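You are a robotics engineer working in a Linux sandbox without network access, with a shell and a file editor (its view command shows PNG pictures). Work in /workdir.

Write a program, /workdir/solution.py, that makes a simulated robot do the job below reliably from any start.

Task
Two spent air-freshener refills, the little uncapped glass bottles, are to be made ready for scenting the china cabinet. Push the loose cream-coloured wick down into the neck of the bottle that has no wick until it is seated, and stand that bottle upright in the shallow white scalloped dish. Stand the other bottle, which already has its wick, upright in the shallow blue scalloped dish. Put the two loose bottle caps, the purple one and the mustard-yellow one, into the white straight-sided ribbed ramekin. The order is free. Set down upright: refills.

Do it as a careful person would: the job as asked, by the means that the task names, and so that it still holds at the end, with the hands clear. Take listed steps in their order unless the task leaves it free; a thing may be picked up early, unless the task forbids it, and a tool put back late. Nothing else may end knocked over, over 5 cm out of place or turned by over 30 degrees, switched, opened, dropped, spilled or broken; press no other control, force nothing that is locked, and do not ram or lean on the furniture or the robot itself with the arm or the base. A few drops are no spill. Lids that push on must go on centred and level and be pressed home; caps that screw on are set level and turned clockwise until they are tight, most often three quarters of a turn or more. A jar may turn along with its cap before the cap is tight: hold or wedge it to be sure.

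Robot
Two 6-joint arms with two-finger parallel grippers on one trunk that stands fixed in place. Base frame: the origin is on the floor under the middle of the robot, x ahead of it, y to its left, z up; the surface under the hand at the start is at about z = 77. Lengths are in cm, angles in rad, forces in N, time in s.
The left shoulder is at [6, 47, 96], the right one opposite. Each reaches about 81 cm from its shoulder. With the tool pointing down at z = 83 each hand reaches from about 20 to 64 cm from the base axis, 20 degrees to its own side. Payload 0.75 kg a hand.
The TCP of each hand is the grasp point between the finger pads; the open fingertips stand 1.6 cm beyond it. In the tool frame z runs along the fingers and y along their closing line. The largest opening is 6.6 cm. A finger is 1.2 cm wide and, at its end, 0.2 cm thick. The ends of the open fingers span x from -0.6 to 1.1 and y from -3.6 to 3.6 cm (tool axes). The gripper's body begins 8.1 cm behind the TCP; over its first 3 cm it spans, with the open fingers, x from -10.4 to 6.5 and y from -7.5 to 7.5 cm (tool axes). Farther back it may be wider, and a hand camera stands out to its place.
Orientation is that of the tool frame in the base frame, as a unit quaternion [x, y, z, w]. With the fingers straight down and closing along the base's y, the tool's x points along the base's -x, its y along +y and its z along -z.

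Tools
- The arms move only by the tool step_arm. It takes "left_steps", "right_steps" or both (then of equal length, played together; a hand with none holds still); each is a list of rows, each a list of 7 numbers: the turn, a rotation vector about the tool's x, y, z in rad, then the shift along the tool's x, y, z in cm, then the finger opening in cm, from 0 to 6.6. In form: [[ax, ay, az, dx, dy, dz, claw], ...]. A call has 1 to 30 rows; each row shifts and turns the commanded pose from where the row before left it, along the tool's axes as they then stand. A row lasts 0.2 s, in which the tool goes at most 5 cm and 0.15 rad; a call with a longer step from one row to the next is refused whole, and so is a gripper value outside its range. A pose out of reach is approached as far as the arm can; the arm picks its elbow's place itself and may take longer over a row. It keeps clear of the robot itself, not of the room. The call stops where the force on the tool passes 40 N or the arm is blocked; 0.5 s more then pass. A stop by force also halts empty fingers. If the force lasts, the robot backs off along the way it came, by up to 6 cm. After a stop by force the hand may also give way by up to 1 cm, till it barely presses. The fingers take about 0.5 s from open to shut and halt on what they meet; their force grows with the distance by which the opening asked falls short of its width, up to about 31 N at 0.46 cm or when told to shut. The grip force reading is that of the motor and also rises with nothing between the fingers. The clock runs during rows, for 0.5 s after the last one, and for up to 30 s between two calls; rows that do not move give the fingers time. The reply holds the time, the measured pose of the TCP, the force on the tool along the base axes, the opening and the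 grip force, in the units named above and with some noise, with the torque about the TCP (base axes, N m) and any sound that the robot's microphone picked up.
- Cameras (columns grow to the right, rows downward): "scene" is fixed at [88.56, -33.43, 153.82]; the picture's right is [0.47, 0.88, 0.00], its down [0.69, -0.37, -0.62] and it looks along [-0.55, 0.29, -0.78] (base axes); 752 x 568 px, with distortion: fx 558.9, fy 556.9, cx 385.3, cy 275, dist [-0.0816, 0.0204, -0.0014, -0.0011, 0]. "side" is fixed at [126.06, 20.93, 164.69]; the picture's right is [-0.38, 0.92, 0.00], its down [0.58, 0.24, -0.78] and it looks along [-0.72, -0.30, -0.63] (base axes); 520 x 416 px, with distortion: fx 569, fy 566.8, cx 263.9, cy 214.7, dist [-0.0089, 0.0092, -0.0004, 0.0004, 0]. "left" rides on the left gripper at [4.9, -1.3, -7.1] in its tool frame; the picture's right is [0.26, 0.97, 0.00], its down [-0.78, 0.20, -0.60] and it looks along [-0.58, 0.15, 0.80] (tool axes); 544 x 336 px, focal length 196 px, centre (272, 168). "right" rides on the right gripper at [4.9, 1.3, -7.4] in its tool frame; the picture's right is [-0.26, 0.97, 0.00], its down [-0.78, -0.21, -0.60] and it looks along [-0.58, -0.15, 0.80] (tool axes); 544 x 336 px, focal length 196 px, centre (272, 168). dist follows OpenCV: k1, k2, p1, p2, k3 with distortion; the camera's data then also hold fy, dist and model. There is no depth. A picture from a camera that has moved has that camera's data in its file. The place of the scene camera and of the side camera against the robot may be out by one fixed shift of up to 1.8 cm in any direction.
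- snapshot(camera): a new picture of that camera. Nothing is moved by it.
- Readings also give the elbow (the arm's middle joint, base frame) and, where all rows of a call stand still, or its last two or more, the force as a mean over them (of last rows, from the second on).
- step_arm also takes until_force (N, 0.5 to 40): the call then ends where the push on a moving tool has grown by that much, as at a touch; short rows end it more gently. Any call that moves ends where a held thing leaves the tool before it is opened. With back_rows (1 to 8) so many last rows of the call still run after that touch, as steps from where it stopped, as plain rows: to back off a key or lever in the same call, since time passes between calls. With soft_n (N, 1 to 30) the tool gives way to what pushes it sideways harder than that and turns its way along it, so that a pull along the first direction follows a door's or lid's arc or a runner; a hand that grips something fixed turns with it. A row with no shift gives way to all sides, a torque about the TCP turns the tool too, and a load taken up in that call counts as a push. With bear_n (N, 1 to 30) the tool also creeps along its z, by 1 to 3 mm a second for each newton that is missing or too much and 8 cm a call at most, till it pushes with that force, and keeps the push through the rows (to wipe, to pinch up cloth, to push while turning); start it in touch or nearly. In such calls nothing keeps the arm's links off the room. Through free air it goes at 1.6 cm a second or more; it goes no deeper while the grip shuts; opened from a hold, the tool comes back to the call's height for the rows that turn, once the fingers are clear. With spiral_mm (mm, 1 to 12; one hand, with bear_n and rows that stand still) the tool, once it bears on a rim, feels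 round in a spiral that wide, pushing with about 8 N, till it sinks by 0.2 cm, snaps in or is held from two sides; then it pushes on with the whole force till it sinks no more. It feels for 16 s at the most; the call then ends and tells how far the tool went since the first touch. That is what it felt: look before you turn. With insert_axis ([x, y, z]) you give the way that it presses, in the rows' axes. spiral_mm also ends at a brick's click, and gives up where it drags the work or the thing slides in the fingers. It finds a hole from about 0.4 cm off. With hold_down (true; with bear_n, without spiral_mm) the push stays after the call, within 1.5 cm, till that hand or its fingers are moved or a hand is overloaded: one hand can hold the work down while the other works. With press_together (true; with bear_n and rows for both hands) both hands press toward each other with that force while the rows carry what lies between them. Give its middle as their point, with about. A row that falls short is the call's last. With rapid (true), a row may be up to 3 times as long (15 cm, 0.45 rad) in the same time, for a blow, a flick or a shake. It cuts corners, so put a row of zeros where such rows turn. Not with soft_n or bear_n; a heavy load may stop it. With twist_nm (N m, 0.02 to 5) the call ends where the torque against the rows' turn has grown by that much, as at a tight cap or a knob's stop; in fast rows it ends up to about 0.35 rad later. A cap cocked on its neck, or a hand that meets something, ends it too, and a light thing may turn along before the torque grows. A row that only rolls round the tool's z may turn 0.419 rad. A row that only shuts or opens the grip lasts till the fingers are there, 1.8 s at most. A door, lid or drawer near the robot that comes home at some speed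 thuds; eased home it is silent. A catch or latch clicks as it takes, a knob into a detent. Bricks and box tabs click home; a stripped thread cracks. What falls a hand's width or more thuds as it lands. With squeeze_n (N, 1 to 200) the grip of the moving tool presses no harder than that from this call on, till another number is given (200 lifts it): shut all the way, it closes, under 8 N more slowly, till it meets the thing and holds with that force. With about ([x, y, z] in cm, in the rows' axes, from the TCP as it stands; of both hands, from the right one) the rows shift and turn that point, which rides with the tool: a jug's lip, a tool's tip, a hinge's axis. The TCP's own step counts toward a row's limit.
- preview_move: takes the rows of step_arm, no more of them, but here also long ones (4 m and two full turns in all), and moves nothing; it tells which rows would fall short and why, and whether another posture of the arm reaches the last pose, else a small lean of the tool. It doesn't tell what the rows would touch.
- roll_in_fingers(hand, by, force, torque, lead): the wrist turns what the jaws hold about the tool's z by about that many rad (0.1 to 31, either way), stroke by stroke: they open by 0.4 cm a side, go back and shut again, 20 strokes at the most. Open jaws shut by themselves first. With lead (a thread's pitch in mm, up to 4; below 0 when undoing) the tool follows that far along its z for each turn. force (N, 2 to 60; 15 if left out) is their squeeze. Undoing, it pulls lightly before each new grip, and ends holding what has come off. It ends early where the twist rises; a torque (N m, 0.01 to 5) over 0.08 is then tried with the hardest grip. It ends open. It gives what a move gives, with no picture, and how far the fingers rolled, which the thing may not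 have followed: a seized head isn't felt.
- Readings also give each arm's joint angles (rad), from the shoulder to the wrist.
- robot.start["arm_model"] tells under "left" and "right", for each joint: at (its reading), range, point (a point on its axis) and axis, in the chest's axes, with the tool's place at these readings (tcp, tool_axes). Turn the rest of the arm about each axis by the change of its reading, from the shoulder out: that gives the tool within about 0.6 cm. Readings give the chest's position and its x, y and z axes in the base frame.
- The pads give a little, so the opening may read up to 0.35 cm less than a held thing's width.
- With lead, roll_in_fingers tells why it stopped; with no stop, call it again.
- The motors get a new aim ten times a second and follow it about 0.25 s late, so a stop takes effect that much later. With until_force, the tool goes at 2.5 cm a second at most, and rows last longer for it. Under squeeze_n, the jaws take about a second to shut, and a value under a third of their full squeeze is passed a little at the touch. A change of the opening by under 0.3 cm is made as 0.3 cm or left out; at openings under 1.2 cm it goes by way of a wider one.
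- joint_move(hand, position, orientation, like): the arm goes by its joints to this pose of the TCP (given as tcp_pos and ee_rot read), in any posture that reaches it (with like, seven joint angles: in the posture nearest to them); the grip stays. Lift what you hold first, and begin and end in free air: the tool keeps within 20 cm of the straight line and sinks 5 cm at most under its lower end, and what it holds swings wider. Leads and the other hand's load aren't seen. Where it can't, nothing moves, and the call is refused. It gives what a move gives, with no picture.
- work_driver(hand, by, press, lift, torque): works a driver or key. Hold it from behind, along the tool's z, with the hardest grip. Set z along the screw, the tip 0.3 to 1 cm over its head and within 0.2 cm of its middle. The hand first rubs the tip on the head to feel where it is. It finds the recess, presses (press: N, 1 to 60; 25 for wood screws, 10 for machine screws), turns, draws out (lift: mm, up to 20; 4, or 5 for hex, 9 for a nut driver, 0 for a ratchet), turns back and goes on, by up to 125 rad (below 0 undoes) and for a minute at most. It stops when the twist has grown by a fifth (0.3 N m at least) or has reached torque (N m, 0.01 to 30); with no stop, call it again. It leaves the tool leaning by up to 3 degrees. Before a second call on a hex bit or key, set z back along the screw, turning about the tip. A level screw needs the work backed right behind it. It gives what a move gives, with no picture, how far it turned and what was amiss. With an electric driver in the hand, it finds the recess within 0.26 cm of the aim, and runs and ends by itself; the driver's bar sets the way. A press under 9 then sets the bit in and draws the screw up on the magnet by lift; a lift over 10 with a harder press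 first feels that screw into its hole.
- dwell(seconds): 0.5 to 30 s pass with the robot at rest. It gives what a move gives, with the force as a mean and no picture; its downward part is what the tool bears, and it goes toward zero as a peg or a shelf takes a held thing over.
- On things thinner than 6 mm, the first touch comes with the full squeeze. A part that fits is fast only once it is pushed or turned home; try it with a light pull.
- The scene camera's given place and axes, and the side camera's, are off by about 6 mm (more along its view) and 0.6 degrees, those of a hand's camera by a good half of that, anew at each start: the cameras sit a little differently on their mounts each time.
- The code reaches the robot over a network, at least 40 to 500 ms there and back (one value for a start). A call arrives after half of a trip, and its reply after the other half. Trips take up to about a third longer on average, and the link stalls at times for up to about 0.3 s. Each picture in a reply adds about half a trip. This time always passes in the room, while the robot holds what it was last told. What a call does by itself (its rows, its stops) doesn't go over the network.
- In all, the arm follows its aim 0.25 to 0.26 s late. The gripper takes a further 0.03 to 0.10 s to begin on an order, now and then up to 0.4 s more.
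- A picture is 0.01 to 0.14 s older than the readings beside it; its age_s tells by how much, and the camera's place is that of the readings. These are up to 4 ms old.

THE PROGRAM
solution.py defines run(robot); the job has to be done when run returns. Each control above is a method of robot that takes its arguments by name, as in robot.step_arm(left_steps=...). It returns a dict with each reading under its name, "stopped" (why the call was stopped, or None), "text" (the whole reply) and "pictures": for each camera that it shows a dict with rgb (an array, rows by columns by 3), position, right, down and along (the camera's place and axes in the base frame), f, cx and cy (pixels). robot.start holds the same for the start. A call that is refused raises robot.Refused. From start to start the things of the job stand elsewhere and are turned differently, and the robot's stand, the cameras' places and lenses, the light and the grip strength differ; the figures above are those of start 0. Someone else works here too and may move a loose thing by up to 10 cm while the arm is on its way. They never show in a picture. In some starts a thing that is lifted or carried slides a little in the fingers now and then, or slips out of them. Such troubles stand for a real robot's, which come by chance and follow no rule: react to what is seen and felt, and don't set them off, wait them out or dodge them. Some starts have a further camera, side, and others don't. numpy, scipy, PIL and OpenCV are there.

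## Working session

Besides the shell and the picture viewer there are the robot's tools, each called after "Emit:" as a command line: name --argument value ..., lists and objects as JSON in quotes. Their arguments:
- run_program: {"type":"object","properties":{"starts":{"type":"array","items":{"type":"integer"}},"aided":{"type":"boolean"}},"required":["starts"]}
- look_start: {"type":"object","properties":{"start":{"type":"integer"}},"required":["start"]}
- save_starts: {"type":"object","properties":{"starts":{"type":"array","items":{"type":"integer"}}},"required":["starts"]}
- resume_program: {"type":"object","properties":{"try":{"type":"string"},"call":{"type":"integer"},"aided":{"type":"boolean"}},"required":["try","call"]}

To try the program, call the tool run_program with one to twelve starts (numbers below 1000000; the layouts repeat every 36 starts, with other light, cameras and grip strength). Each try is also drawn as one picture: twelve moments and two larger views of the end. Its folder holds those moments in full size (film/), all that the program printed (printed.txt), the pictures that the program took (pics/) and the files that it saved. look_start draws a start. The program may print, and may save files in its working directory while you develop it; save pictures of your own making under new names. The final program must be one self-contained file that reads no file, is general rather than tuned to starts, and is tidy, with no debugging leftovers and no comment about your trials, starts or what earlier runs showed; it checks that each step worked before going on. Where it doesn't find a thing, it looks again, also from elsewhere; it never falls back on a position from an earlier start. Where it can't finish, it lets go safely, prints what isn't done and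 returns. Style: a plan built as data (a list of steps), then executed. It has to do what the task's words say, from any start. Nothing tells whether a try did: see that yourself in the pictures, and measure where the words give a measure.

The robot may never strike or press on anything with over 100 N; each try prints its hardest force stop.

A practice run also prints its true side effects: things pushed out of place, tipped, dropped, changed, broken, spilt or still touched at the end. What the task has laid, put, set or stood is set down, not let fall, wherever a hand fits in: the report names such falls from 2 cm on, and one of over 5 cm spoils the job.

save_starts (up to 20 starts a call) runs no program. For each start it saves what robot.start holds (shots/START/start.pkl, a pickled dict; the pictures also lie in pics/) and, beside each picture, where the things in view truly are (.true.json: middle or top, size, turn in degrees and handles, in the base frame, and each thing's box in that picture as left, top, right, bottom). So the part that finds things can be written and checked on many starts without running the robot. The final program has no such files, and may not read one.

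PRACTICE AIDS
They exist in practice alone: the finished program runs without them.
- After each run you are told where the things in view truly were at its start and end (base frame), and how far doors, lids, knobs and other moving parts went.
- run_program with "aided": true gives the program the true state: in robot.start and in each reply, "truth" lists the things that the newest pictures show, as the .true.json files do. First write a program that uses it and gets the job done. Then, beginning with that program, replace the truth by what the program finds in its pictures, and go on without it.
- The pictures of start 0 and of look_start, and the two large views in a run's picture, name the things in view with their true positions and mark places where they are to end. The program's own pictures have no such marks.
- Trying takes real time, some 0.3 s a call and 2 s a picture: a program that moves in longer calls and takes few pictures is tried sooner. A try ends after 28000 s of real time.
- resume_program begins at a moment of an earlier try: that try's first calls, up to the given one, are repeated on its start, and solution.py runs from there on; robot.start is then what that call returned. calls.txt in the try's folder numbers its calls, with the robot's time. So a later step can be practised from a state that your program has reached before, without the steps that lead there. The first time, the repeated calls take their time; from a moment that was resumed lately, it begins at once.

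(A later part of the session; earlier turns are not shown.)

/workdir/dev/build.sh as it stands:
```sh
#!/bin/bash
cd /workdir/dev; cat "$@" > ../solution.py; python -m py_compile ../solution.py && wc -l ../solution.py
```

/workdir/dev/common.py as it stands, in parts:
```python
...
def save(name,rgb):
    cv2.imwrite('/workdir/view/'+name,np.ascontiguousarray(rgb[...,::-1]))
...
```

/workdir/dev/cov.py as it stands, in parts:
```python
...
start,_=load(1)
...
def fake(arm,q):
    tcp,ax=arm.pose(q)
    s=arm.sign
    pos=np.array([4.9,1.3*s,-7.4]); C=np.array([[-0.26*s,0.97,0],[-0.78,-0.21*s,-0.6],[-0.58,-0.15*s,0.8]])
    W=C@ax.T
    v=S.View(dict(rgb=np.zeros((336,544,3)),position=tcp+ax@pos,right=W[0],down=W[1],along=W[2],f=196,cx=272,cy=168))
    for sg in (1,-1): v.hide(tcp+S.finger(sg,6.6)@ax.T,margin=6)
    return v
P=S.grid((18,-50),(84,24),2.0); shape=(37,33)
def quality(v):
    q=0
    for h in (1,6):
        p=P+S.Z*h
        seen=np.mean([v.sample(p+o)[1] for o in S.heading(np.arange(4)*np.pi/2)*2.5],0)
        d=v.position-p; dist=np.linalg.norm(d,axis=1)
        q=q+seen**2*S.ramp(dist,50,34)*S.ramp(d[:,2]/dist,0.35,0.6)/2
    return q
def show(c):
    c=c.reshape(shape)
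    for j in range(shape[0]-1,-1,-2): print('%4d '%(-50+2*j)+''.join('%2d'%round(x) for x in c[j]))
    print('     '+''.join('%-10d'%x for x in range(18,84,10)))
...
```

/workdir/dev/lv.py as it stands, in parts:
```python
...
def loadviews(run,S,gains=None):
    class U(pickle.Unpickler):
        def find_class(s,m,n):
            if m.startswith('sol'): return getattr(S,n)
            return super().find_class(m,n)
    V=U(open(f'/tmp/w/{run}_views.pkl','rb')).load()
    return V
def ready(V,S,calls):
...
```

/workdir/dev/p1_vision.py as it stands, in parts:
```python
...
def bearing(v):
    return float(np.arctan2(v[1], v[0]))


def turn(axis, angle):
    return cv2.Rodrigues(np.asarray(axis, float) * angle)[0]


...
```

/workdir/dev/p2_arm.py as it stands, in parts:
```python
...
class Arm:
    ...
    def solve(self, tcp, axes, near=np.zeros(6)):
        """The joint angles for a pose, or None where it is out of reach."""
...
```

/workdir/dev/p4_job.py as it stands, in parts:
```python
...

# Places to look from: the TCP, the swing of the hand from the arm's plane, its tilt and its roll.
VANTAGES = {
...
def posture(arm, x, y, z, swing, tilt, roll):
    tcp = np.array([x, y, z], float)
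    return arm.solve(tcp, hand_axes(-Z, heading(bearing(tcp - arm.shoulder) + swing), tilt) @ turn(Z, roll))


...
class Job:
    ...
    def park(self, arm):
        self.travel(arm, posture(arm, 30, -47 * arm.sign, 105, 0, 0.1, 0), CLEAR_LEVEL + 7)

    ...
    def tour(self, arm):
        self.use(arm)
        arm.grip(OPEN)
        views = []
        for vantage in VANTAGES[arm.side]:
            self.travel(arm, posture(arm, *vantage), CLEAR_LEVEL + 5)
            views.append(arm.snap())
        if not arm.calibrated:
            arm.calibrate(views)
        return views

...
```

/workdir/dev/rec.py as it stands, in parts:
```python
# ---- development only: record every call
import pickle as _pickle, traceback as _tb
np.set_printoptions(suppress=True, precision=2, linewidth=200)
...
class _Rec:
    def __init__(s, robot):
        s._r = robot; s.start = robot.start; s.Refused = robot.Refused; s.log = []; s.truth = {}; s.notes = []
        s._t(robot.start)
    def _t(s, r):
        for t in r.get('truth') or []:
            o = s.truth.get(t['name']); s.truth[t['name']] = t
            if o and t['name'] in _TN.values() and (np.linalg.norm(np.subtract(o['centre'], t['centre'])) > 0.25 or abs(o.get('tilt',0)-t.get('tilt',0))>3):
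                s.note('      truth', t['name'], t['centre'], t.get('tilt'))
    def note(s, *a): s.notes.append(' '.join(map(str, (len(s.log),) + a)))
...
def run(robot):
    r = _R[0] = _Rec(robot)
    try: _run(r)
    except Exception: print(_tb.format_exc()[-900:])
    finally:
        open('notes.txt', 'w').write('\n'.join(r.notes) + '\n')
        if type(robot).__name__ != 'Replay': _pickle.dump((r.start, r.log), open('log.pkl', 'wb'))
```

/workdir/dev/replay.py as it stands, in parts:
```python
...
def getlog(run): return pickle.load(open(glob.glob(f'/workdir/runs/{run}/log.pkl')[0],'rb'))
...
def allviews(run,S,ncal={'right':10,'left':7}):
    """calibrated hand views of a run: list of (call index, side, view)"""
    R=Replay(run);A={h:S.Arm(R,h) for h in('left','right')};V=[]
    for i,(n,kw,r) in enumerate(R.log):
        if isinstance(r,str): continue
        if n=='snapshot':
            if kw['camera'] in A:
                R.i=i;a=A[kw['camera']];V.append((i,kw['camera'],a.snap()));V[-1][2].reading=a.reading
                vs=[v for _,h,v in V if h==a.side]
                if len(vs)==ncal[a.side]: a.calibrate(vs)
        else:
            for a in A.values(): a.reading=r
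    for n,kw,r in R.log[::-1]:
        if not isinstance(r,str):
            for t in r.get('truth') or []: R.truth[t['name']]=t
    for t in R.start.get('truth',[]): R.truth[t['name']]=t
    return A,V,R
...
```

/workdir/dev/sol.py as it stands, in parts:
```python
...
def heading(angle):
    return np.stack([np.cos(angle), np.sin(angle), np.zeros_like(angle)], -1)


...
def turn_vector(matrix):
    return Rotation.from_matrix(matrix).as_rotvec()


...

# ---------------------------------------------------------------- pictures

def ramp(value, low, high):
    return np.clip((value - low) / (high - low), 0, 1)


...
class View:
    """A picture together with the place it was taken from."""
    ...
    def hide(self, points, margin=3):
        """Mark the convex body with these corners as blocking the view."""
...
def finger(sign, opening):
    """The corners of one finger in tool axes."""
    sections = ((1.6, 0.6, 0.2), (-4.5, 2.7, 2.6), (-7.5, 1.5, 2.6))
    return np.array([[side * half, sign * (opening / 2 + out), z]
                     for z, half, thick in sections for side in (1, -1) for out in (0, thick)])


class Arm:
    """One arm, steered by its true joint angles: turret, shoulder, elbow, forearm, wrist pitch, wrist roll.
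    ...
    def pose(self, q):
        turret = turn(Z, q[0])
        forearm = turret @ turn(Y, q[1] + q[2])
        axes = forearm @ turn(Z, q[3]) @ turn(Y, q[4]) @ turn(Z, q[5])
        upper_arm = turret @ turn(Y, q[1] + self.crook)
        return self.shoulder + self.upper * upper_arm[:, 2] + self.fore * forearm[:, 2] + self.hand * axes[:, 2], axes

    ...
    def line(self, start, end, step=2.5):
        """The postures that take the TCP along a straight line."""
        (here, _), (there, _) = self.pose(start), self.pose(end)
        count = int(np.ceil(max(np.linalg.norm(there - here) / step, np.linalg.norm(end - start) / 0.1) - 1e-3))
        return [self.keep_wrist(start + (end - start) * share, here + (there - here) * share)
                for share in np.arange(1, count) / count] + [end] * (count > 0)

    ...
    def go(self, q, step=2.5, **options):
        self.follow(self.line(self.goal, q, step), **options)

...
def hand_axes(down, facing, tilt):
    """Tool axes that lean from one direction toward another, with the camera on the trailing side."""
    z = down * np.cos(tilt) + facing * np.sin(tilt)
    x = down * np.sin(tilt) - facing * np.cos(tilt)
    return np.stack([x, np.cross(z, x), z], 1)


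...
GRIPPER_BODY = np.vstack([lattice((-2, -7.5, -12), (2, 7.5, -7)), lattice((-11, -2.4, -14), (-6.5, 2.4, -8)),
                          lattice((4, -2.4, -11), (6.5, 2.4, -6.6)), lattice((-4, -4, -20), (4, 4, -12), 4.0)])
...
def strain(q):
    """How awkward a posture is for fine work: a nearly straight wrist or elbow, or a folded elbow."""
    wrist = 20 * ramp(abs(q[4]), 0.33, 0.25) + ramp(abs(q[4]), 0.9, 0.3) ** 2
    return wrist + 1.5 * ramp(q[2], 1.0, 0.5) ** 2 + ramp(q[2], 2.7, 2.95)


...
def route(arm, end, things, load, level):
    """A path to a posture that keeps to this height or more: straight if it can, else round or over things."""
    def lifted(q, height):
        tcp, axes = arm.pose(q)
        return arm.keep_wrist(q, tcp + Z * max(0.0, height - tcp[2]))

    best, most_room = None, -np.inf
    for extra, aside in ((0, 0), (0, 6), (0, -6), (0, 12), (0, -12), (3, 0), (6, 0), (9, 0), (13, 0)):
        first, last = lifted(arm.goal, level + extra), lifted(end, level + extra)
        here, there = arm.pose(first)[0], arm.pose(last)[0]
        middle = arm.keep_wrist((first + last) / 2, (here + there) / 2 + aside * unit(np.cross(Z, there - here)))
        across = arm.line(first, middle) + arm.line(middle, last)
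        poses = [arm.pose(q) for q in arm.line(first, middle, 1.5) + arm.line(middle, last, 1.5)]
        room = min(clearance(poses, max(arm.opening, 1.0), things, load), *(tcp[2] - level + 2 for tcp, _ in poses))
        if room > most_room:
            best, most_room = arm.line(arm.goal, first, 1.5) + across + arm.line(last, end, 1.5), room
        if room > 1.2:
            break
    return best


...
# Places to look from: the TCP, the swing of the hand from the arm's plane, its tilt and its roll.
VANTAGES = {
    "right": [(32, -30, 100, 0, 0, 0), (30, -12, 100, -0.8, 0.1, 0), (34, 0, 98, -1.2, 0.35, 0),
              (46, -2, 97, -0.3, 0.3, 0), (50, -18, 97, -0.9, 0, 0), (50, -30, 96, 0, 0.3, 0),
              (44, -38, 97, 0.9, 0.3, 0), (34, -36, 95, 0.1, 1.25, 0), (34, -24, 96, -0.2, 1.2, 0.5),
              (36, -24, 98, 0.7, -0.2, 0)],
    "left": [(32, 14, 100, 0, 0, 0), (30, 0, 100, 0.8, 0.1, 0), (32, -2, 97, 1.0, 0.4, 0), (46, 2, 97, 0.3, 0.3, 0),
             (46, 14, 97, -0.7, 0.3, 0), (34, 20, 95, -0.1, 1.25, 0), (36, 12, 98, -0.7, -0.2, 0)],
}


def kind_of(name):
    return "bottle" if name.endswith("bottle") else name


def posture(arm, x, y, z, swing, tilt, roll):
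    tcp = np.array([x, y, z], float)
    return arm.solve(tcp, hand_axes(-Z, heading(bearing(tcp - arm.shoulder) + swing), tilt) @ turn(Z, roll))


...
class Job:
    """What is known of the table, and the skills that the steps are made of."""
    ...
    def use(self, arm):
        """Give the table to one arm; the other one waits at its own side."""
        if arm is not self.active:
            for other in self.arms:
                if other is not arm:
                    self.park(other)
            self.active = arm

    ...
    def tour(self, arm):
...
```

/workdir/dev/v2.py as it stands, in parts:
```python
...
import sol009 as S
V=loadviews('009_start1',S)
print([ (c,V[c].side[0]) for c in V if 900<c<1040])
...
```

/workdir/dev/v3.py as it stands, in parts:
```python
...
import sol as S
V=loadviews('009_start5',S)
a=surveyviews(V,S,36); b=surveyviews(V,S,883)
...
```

```bash
cd /workdir/dev; cat > cov2.py <<'E'
from cov import *
import cov
def fake2(arm,q,op):
    tcp,ax=arm.pose(q); s=arm.sign
    pos=np.array([4.9,1.3*s,-7.4]); C=np.array([[-0.26*s,0.97,0],[-0.78,-0.21*s,-0.6],[-0.58,-0.15*s,0.8]]); W=C@ax.T
    v=S.View(dict(rgb=np.zeros((336,544,3),np.float32),position=tcp+ax@pos,right=W[0],down=W[1],along=W[2],f=196,cx=272,cy=168))
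    for sg in (1,-1): v.hide(tcp+S.finger(sg,op)@ax.T,margin=6)
    return v
arm=S.Arm(rb,'right')
core=S.ramp(P[:,0],84,74)*S.ramp(P[:,1],-52,-42)*S.ramp(P[:,1],26,16)*S.ramp(P[:,0]+P[:,1],90,76)*S.ramp(P[:,0],16,22)
for op in (6.6,0.0):
    cands=[]
    for x,y,z,sw,t in itertools.product(range(22,66,6),range(-46,18,7),(98,103),(-1.2,-0.6,0,0.6,1.2),(-0.55,-0.3,0,0.3)):
        q=S.posture(arm,x,y,z,sw,t,0)
        if q is None or S.strain(q)>0.8 or q[4]<0: continue
        tcp,ax=arm.pose(q)
        if (tcp+S.GRIPPER_BODY@ax.T)[:,0].min()<14: continue
        cands.append(((x,y,z,sw,t,0),quality(fake2(arm,q,op))))
    QQ=np.array([c[1] for c in cands])
    for n in (10,12):
        sel=[]
        for it in range(n*5):
            if len(sel)==n: sel.pop(0)
            base=QQ[sel].sum(0)
            c=(core*np.exp(-0.8*(base+QQ))).sum(1); sel.append(c.argmin())
        print(op,n,len(cands),c.min(),[cands[i][0] for i in sel])
    show(QQ[sel].sum(0))
E
python cov2.py
```

```text
6.6 10 1392 163.64953040268114 [(28, -4, 98, 0, -0.3, 0), (52, -25, 98, 1.2, -0.55, 0), (34, -4, 98, 1.2, -0.55, 0), (40, -32, 103, -0.6, -0.55, 0), (58, -18, 98, 0, 0.3, 0), (40, -4, 98, 1.2, 0, 0), (46, -32, 98, 1.2, -0.55, 0), (46, -4, 98, 0.6, 0.3, 0), (34, -18, 98, -0.6, -0.55, 0), (58, -18, 98, -0.6, 0.3, 0)]
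6.6 12 1392 120.75826171116701 [(28, -4, 98, -0.6, -0.3, 0), (46, -18, 98, -0.6, -0.3, 0), (34, -4, 98, 1.2, -0.55, 0), (40, -32, 103, -0.6, -0.55, 0), (58, -18, 98, 0, 0.3, 0), (40, -4, 103, 1.2, 0.3, 0), (46, -32, 98, 1.2, -0.55, 0), (46, -4, 98, 0.6, 0.3, 0), (34, -18, 98, -0.6, -0.55, 0), (58, -18, 98, -0.6, 0.3, 0), (40, -4, 98, 1.2, 0, 0), (52, -32, 98, 1.2, -0.3, 0)]
  22  0 0 0 1 1 1 1 1 1 1 1 1 1 0 1 1 1 1 1 1 1 0 0 0 0 0 0 0 0 0 0 0 0
  18  1 1 1 1 2 2 2 2 2 2 2 2 1 1 1 1 2 2 2 1 1 1 1 1 1 0 0 0 0 0 0 0 0
  14  2 2 3 3 3 3 3 3 3 3 2 2 2 2 3 2 2 2 2 2 2 2 1 1 1 1 0 0 0 0 0 0 0
  10  2 3 3 3 4 4 4 4 3 4 3 3 4 3 3 3 3 3 4 4 3 3 2 2 1 1 1 1 0 0 0 0 0
   6  2 3 2 3 3 3 4 4 4 5 5 5 5 4 4 4 4 4 5 5 5 4 3 3 2 2 2 1 1 0 0 0 0
   2  2 2 3 4 3 3 3 4 5 5 5 5 5 5 5 5 4 5 5 5 5 4 4 4 3 3 2 1 1 1 0 1 0
  -2  2 3 3 3 3 4 4 4 4 5 5 6 6 5 5 5 5 5 5 5 5 5 4 4 3 3 3 2 1 1 1 1 1
  -6  2 3 3 3 3 3 3 4 4 4 5 5 5 5 5 5 4 4 5 5 5 4 4 4 4 3 3 3 2 2 1 1 1
 -10  2 3 3 3 3 3 3 3 3 3 4 5 4 4 4 4 4 4 4 4 4 5 5 5 5 4 3 2 2 2 1 1 1
 -14  2 3 3 3 3 3 3 3 3 4 4 4 4 4 5 5 4 4 4 5 5 5 5 4 4 3 3 3 2 2 2 1 1
 -18  1 2 3 3 4 4 4 4 4 4 4 3 4 4 4 4 4 4 4 4 5 5 4 4 3 3 3 3 3 2 2 2 1
 -22  2 3 3 4 4 4 4 4 4 4 3 3 3 3 4 4 4 4 4 4 4 4 4 3 3 3 3 2 2 2 2 1 1
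 -26  1 2 3 3 3 3 3 3 4 3 3 3 3 3 3 3 4 4 4 5 4 4 4 3 3 3 3 3 2 2 1 1 1
 -30  1 2 2 3 3 3 4 4 3 3 3 3 3 3 3 3 3 3 4 4 4 4 4 4 3 3 3 2 2 2 1 1 1
 -34  2 2 3 3 3 4 4 4 4 4 4 4 4 4 4 3 3 3 4 3 3 3 3 3 3 3 2 2 2 2 2 1 1
 -38  2 2 3 3 3 3 4 4 4 4 4 4 4 4 4 3 3 4 4 4 3 4 4 4 4 4 3 3 2 2 2 1 1
 -42  1 2 2 2 3 3 3 4 3 3 3 3 3 3 3 3 3 3 4 4 4 4 3 3 3 3 2 2 2 2 2 1 1
 -46  1 1 1 1 2 2 2 2 2 2 2 2 2 2 2 2 2 2 2 3 3 3 3 3 3 2 2 2 2 1 1 1 0
 -50  1 1 1 1 1 1 1 1 1 1 1 1 1 1 1 1 1 1 1 2 2 2 2 2 1 1 1 1 1 1 1 0 0
     18        28        38        48        58        68        78        
0.0 10 1392 188.42760452319817 [(46, -18, 98, 1.2, -0.55, 0), (46, -18, 98, -1.2, -0.55, 0), (40, -11, 98, -0.6, -0.3, 0), (58, -18, 98, 0, 0.3, 0), (46, -4, 98, 0.6, 0.3, 0), (46, -32, 98, 1.2, -0.55, 0), (34, -4, 98, 0, 0, 0), (34, -4, 98, -1.2, -0.55, 0), (52, -39, 98, -1.2, -0.55, 0), (52, -18, 98, -0.6, 0, 0)]
0.0 12 1392 138.3899774530547 [(46, -18, 98, 1.2, -0.55, 0), (40, -11, 98, -1.2, -0.55, 0), (40, -11, 98, -0.6, -0.3, 0), (46, -11, 98, -0.6, 0, 0), (46, -4, 98, 0.6, 0.3, 0), (46, -32, 98, 1.2, -0.55, 0), (52, -25, 98, -1.2, -0.55, 0), (34, -4, 98, -1.2, -0.55, 0), (52, -46, 98, -1.2, -0.55, 0), (58, -18, 98, -0.6, 0.3, 0), (58, -18, 98, 0, 0.3, 0), (34, -4, 98, 0, 0, 0)]
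  22  1 1 1 1 1 1 1 1 1 1 1 1 1 1 1 0 0 0 0 0 0 0 0 0 0 0 0 0 0 0 0 0 0
  18  1 1 1 1 2 2 2 2 2 2 2 1 2 2 2 2 2 1 2 1 1 1 1 1 0 0 0 0 0 0 0 0 0
  14  1 1 2 2 2 3 3 3 3 3 3 3 3 3 3 3 3 3 3 2 2 2 1 1 1 1 0 0 0 0 0 0 0
  10  1 2 2 2 3 3 3 3 4 4 4 4 4 4 4 4 4 4 4 3 3 3 2 2 1 1 1 1 1 0 0 0 0
   6  1 2 2 3 3 3 4 4 4 4 3 3 4 4 4 3 3 3 4 4 3 3 2 2 2 2 2 1 1 1 1 0 0
   2  1 1 2 2 2 3 4 4 4 4 3 3 3 3 3 3 3 3 4 3 3 3 3 3 4 3 2 2 1 1 1 1 0
  -2  1 2 2 2 3 3 3 3 3 3 3 3 3 3 3 2 2 2 3 3 3 3 3 4 4 4 3 2 2 2 1 1 1
  -6  2 2 3 3 3 2 3 3 3 3 3 2 2 2 2 2 3 3 3 3 3 3 3 4 4 3 3 3 2 2 1 1 1
 -10  2 2 3 3 3 3 3 2 3 2 2 2 3 3 3 3 3 3 2 3 3 4 4 4 4 4 3 3 2 2 1 0 0
 -14  2 3 3 4 4 4 3 3 2 2 3 3 3 3 3 3 3 2 2 2 3 4 4 4 4 4 4 3 2 2 1 1 0
 -18  2 3 3 4 4 4 4 3 2 3 2 3 3 3 3 3 3 3 2 2 3 4 4 4 4 4 3 3 2 2 1 1 1
 -22  2 3 4 4 5 5 5 4 3 3 3 3 4 4 4 3 3 3 3 2 3 3 3 3 3 3 3 3 2 2 2 1 1
 -26  2 3 4 4 5 5 5 4 3 3 4 4 4 4 3 3 3 3 3 3 3 3 3 3 3 3 3 2 2 2 2 1 1
 -30  2 3 3 4 5 5 5 5 4 4 4 5 4 4 4 3 3 3 4 3 3 3 4 4 4 3 3 3 2 2 2 1 1
 -34  2 3 3 4 4 5 5 5 5 5 5 5 4 4 4 3 3 3 4 4 4 4 4 4 4 4 4 3 3 2 2 1 1
 -38  1 2 3 3 3 4 4 4 4 4 3 4 3 4 4 3 4 4 4 4 4 4 4 4 4 4 3 3 3 2 1 1 1
 -42  1 1 2 2 3 3 3 3 3 3 3 3 3 3 3 3 3 3 3 3 3 3 3 3 3 3 3 3 2 2 1 1 1
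 -46  0 1 1 1 1 2 2 2 2 2 2 2 2 2 2 1 1 2 2 2 2 2 2 2 2 2 2 2 2 2 1 1 1
 -50  0 0 1 1 1 1 1 1 1 1 0 1 0 1 1 1 1 1 1 1 1 1 1 1 1 1 1 2 1 1 1 1 0
     18        28        38        48        58        68        78        
```

```bash
cd /workdir/dev; cat > v4.py <<'E'
from replay import *
import cv2
ims=[]
for run in ('008_start1','008_start5','008_start25'):
    st,log=getlog(run)
    S=[(i,r) for i,(n,kw,r) in enumerate(log) if n=='snapshot' and not isinstance(r,str) and kw['camera']=='right']
    for i,r in S[-7:]:
        im=np.asarray(r['pictures']['right']['rgb'],np.uint8)[30:130,205:295]
        im=cv2.resize(im,None,fx=2.3,fy=2.3,interpolation=cv2.INTER_CUBIC); cv2.putText(im,str(i),(3,15),0,.5,(0,255,0),1); ims.append(im)
save('a.png',np.vstack([np.hstack(ims[i:i+7]) for i in range(0,21,7)]))
E
python v4.py
```

```text
(no output)
```

View /workdir/view/a.png

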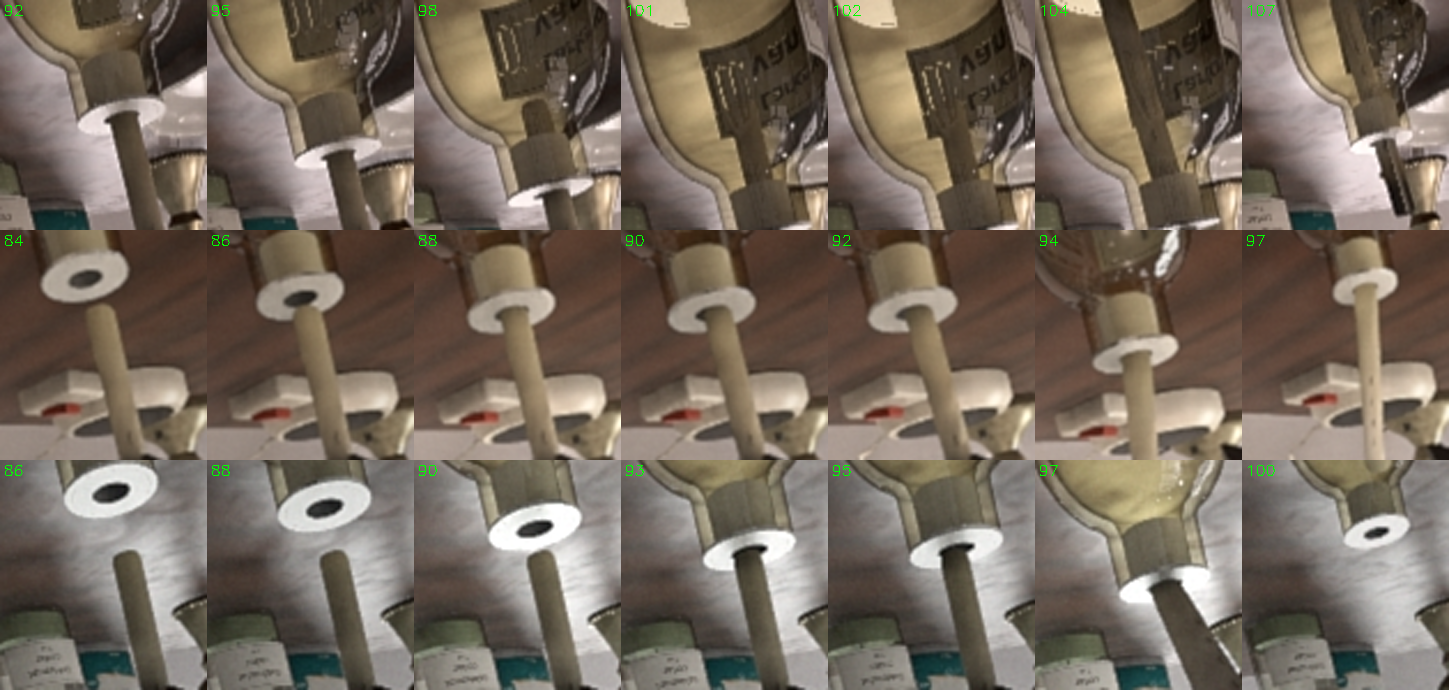

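```bash
cd /workdir/dev; cat > v5.py <<'E'
from lv import *
import sol as S
V=loadviews('009_start1',S); W=loadviews('009_start5',S)
ims=[]
for VV,c in ((V,81),(V,84),(V,716),(V,719),(V,1454),(V,1457),(W,105),(W,108),(V,823)):
    v=ready(VV,S,[c])[0]
    im=v.rgb.copy(); cs,_=cv2.findContours(v.hidden,cv2.RETR_LIST,cv2.CHAIN_APPROX_SIMPLE); cv2.drawContours(im,cs,-1,(0,255,0),1)
    cv2.putText(im,str(c),(3,15),0,.5,(0,255,0),1); ims.append(im)
save('a.png',np.vstack([np.hstack(ims[i:i+3]) for i in range(0,9,3)]))
E
python v5.py
```

```text
(no output)
```

View /workdir/view/a.png

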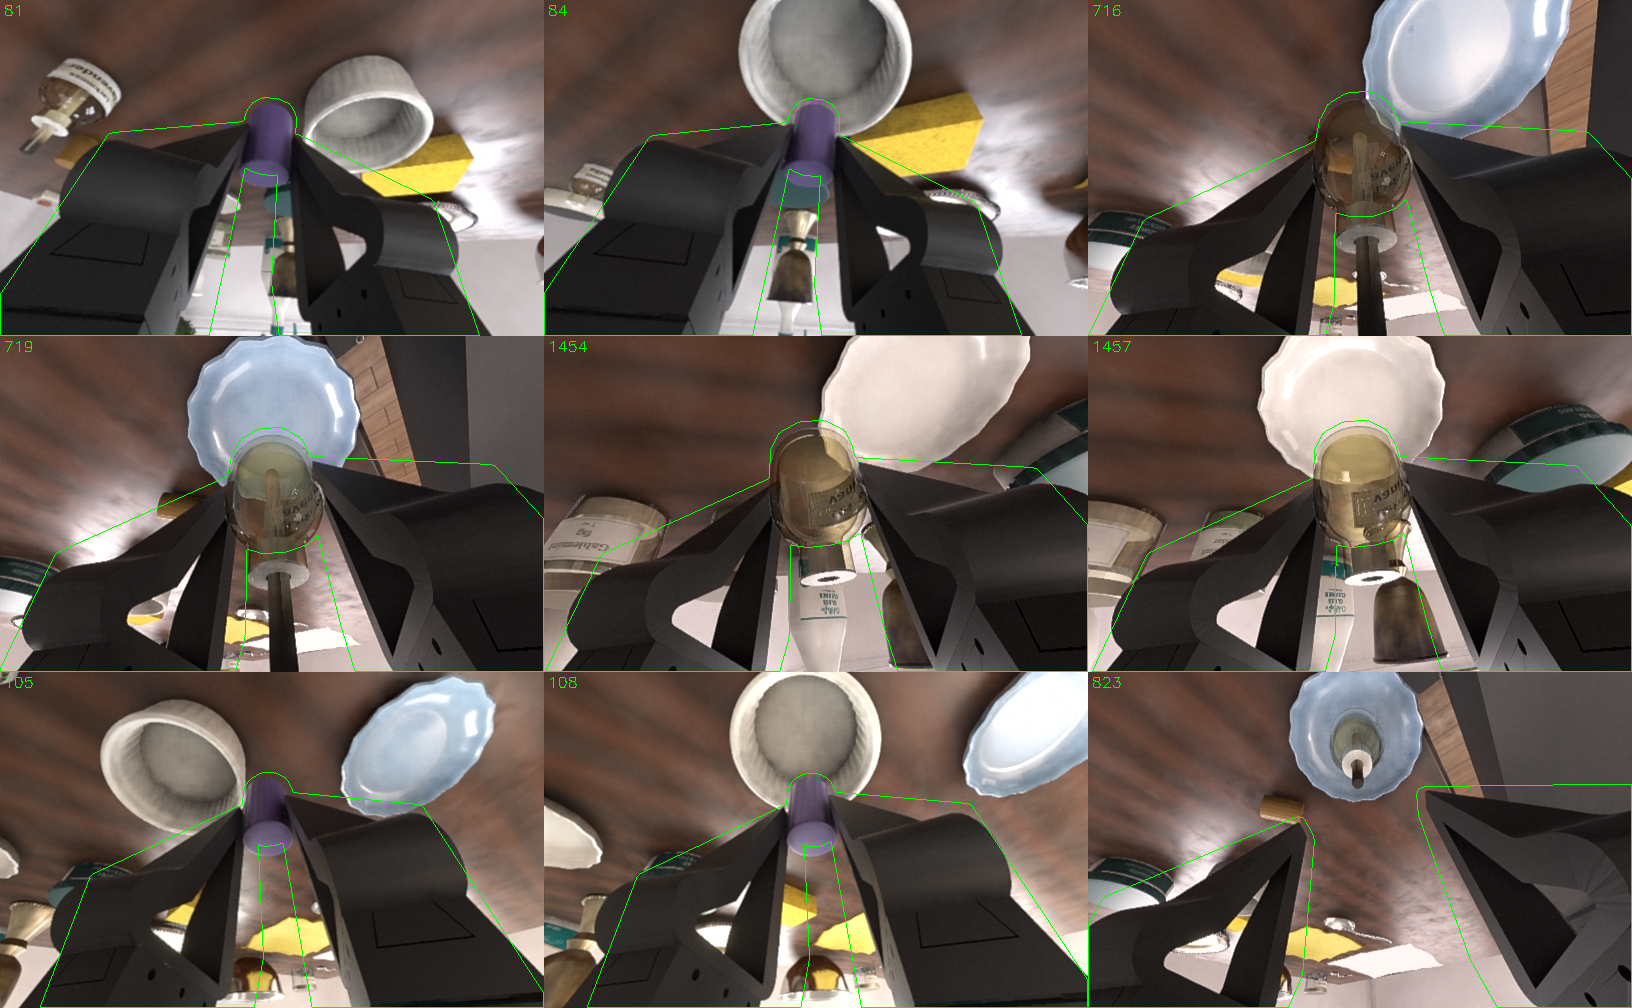

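```bash
cd /workdir/dev; python - <<'E'
s=open('p4_job.py').read()
a=s.index('VANTAGES = {'); b=s.index('def kind_of')
s=s[:a]+'''VANTAGES = {
    "right": [(40, -32, 103, -0.6, -0.55, 0), (34, -18, 98, -0.6, -0.55, 0), (28, -4, 98, -0.6, -0.3, 0),
              (34, -4, 98, 1.2, -0.55, 0), (40, -4, 100, 1.2, 0.1, 0), (46, -4, 98, 0.6, 0.3, 0),
              (58, -18, 98, 0, 0.3, 0), (46, -18, 98, -0.6, -0.3, 0), (58, -20, 98, -0.6, 0.3, 0),
              (36, -24, 96, -0.2, 1.2, 0.5), (36, -36, 95, 0.1, 1.25, 0), (44, -38, 97, 0.6, 0.3, 0),
              (52, -32, 98, 1.2, -0.3, 0), (46, -32, 98, 1.2, -0.55, 0)],
    "left": [(38, 18, 100, 0.6, -0.55, 0), (32, 2, 98, 0.6, -0.3, 0), (34, -2, 98, -1.0, -0.2, 0),
             (32, -2, 97, 1.0, 0.4, 0), (46, 2, 97, 0.3, 0.3, 0), (34, 20, 95, -0.1, 1.25, 0),
             (36, 30, 96, 0.2, 1.2, -0.5), (46, 14, 97, -0.7, 0.3, 0), (46, 12, 98, -1.1, -0.4, 0)],
}


'''+s[b:]
open('p4_job.py','w').write(s)
s=open('p3_plan.py').read()
s=s.replace("poses = [arm.pose(q) for q in arm.line(first, middle, 1.5) + arm.line(middle, last, 1.5)]","poses = [arm.pose(q) for q in [first] + arm.line(first, middle, 1.5) + arm.line(middle, last, 1.5)]")
open('p3_plan.py','w').write(s)
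s=open('rec.py').read()
s=s.replace("import pickle as _pickle, traceback as _tb","import pickle as _pickle, traceback as _tb, time as _time")
s=s.replace("s._t(robot.start)\n","s._t(robot.start); s.t0 = _time.time()\n")
s=s.replace("open('notes.txt', 'w')","r.note('wall', round(_time.time() - r.t0), 'from', round(r.t0) % 10000)\n        open('notes.txt', 'w')")
open('rec.py','w').write(s)
E
cat > x1.py <<'E'

def run(robot):
    job = Job(robot)
    right, left = job.arms
    job.use(right)
    if abs(robot.start['right_tcp_pos'][0]) > 0:
        out = []
        arm = right
        arm.go(posture(arm, 40, -25, 97, 0, 0.1, 0))
        for y, z, swing, tilt in [(-15, z, 0, 0) for z in (80, 83, 86, 89, 92, 96)] + [(0, 81, 0, 0), (-30, 81, 0, 0), (-47, 81, 0, 0), (-15, 81, 1.57, 0), (-15, 86, 1.57, 0), (-15, 81, 0, 0.35), (-15, 81, 0, -0.3), (-15, 81, 0.8, 0.15), (-15, 85, 0, 1.05), (-15, 90, 0, 1.05), (-30, 85, 0, 1.05), (-15, 81, -0.5, 0.15)]:
            axes = hand_axes(-Z, heading(np.array(swing, float)), tilt)
            here, old = arm.pose(arm.command)
            x0 = 44 if tilt > 1 else 36
            rows = [[*turn_vector(old.T @ axes).tolist(), *(old.T @ (np.array([x0, y, z]) - here)).tolist(), 6.6]] + [[0, 0, 0, *(axes.T @ -X).tolist(), 6.6]] * 26
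            try:
                r = robot.preview_move(right_steps=rows)
                out.append(f'{y} {z} {swing} {tilt} x0={x0}: ' + r['text'][:700])
            except robot.Refused as e:
                out.append(f'refused {e}')
        open('probe.txt', 'w').write('\n'.join(out))
    job.tour(right)
    job.tour(left)
E
cat p1_vision.py p2_arm.py p3_plan.py p4_job.py > sol.py; python - <<'E'
import sys; sys.path.insert(0,'/workdir/dev')
from cov import *
for side in ('right','left'):
    arm=S.Arm(rb,side)
    for v in S.VANTAGES[side]: print(v,S.posture(arm,*v))
    show(sum(quality(fake(arm,S.posture(arm,*v))) for v in S.VANTAGES[side]))
E
./build.sh p1_vision.py p2_arm.py p3_plan.py p4_job.py x1.py rec.py
```

```text
(40, -32, 103, -0.6, -0.55, 0) [0.29 0.36 1.27 0.26 1.99 0.52]
(34, -18, 98, -0.6, -0.55, 0) [0.68 0.5  1.22 0.26 1.91 0.51]
(28, -4, 98, -0.6, -0.3, 0) [1.04 0.67 0.86 0.16 1.87 0.56]
(34, -4, 98, 1.2, -0.55, 0) [ 1.17  0.83  0.64 -0.5   1.94 -1.14]
(40, -4, 100, 1.2, 0.1, 0) [ 0.87  0.74  0.63  0.1   1.73 -1.22]
(46, -4, 98, 0.6, 0.3, 0) [ 0.76  0.71  0.79  0.19  1.41 -0.67]
(58, -18, 98, 0, 0.3, 0) [0.51 0.69 0.82 0.   1.33 0.  ]
(46, -18, 98, -0.6, -0.3, 0) [0.57 0.73 0.74 0.16 1.92 0.57]
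(58, -20, 98, -0.6, 0.3, 0) [ 0.54  0.7   0.8  -0.19  1.4   0.67]
(36, -24, 96, -0.2, 1.2, 0.5) [ 0.84 -0.16  2.62  0.67 -0.6   0.07]
(36, -36, 95, 0.1, 1.25, 0) [ 0.21 -0.3   2.86 -0.36 -0.7   0.21]
(44, -38, 97, 0.6, 0.3, 0) [ 0.14  0.    1.91  0.23  1.01 -0.8 ]
(52, -32, 98, 1.2, -0.3, 0) [ 0.42  0.55  1.06 -0.27  1.67 -1.1 ]
(46, -32, 98, 1.2, -0.55, 0) [ 0.57  0.44  1.33 -0.46  1.69 -0.98]
  22  0 0 0 0 1 1 1 1 1 1 1 0 1 0 1 1 1 1 0 0 0 0 0 0 0 0 0 0 0 0 0 0 0
  18  1 1 1 1 1 2 2 2 1 1 1 1 1 1 1 1 1 1 1 1 1 1 1 0 0 0 0 0 0 0 0 0 0
  14  2 2 2 2 2 2 2 2 2 2 1 1 1 1 2 2 2 2 2 2 2 2 1 1 1 0 0 0 0 0 0 0 0
  10  2 2 2 2 3 3 3 3 3 3 2 2 3 3 3 3 2 3 3 3 3 2 2 1 1 1 0 0 0 0 0 0 0
   6  1 3 2 3 3 3 3 3 3 4 4 4 4 4 4 3 3 3 4 4 4 3 2 2 2 1 1 1 1 1 0 0 0
   2  1 2 2 3 3 3 2 3 4 4 4 4 4 4 4 4 3 4 5 5 4 4 4 3 2 2 2 2 1 1 1 1 0
  -2  1 2 2 3 2 3 3 3 3 4 4 5 5 5 5 5 4 4 5 5 4 4 4 3 3 3 2 2 1 1 1 1 1
  -6  2 2 3 3 3 3 3 3 4 4 5 5 5 5 4 4 4 4 5 5 5 4 4 4 4 3 3 3 2 2 1 1 1
 -10  2 2 3 3 3 3 3 3 4 3 4 4 4 4 4 4 4 4 4 4 4 5 5 5 5 4 3 3 2 2 1 1 1
 -14  2 2 2 3 3 3 4 4 4 4 5 4 4 4 5 5 5 4 5 5 5 5 5 4 4 3 3 2 2 2 1 1 1
 -18  1 2 3 3 4 4 4 5 5 5 4 4 4 4 4 5 5 5 5 5 5 5 5 4 4 3 3 3 2 2 2 2 1
 -22  2 3 3 4 4 4 4 4 5 5 4 4 4 4 4 4 5 5 6 5 5 5 5 4 4 3 3 3 2 2 2 1 1
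 -26  1 2 3 3 3 3 3 4 4 4 4 4 5 5 5 5 5 5 6 6 5 5 5 4 4 3 3 3 2 2 1 1 1
 -30  1 2 2 3 3 3 4 4 3 4 4 4 5 5 5 5 5 5 5 5 5 5 5 4 4 3 3 3 3 2 2 1 1
 -34  2 2 3 3 3 4 4 4 4 4 4 4 5 6 5 5 5 5 5 5 4 4 4 4 3 3 3 2 2 2 2 2 1
 -38  2 2 3 3 3 3 4 4 4 4 4 4 4 5 5 5 5 5 5 5 4 5 4 4 4 4 3 3 2 2 2 2 1
 -42  1 2 2 2 3 3 3 4 3 3 3 3 3 3 3 4 4 5 5 5 5 5 4 4 4 3 3 2 2 2 2 1 1
 -46  1 1 1 1 2 2 2 2 2 2 2 2 2 2 2 3 3 3 4 4 4 4 4 4 3 3 2 2 2 1 1 1 0
 -50  1 1 1 1 1 1 1 1 1 1 1 1 1 1 1 1 1 2 3 3 3 3 3 3 2 2 2 2 1 1 1 0 0
     18        28        38        48        58        68        78        
(38, 18, 100, 0.6, -0.55, 0) [-0.62  0.61  0.96 -0.28  2.05 -0.55]
(32, 2, 98, 0.6, -0.3, 0) None
(34, -2, 98, -1.0, -0.2, 0) None
(32, -2, 97, 1.0, 0.4, 0) [-1.21  0.6   1.05  0.37  1.34 -1.18]
(46, 2, 97, 0.3, 0.3, 0) [-0.88  0.74  0.76  0.1   1.35 -0.34]
(34, 20, 95, -0.1, 1.25, 0) [-0.67 -0.08  2.64  0.29 -0.68 -0.17]
(36, 30, 96, 0.2, 1.2, -0.5) [-0.74 -0.27  2.73 -0.73 -0.61 -0.03]
(46, 14, 97, -0.7, 0.3, 0) [-0.61  0.43  1.3  -0.22  1.2   0.84]
(46, 12, 98, -1.1, -0.4, 0) None
1411 ../solution.pyTraceback (most recent call last):
  File "<stdin>", line 6, in <module>
  File "<stdin>", line 6, in <genexpr>
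  File "/workdir/dev/cov.py", line 8, in fake
    tcp,ax=arm.pose(q)
           ~~~~~~~~^^^
  File "/workdir/dev/sol.py", line 474, in pose
    turret = turn(Z, q[0])
                     ~^^^
TypeError: 'NoneType' object is not subscriptable
```

```bash
cd /workdir/dev; python - <<'E'
s=open('p4_job.py').read()
a=s.index('# Places to look from'); b=s.index('def kind_of')
s=s[:a]+'''# Places for the right hand to look from, mirrored for the left: the TCP, and the hand's swing, tilt and roll.
VANTAGES = [(40, -32, 103, -0.6, -0.55, 0), (34, -18, 98, -0.6, -0.55, 0), (28, -4, 98, -0.6, -0.3, 0),
            (34, -4, 98, 1.2, -0.55, 0), (40, -4, 100, 1.2, 0.1, 0), (46, -4, 98, 0.6, 0.3, 0),
            (58, -18, 98, 0, 0.3, 0), (46, -18, 98, -0.6, -0.3, 0), (58, -20, 98, -0.6, 0.3, 0),
            (36, -24, 96, -0.2, 1.2, 0.5), (36, -36, 95, 0.1, 1.25, 0), (44, -38, 97, 0.6, 0.3, 0),
            (52, -32, 98, 1.2, -0.3, 0), (46, -32, 98, 1.2, -0.55, 0)]
PARKED = (30, -47, 105, 0, 0.1, 0)


'''+s[b:]
s=s.replace('''    tcp = np.array([x, y, z], float)
    return arm.solve(tcp, hand_axes(-Z, heading(bearing(tcp - arm.shoulder) + swing), tilt) @ turn(Z, roll))''','''    tcp = np.array([x, y * arm.sign, z], float)
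    facing = heading(bearing(tcp - arm.shoulder) + swing * arm.sign)
    return arm.solve(tcp, hand_axes(-Z, facing, tilt) @ turn(Z, roll * arm.sign))''')
s=s.replace("posture(arm, 30, -47 * arm.sign, 105, 0, 0.1, 0)","posture(arm, *PARKED)").replace("VANTAGES[arm.side]","VANTAGES")
open('p4_job.py','w').write(s)
E
./build.sh p1_vision.py p2_arm.py p3_plan.py p4_job.py x1.py rec.py
```

```text
1408 ../solution.py
```

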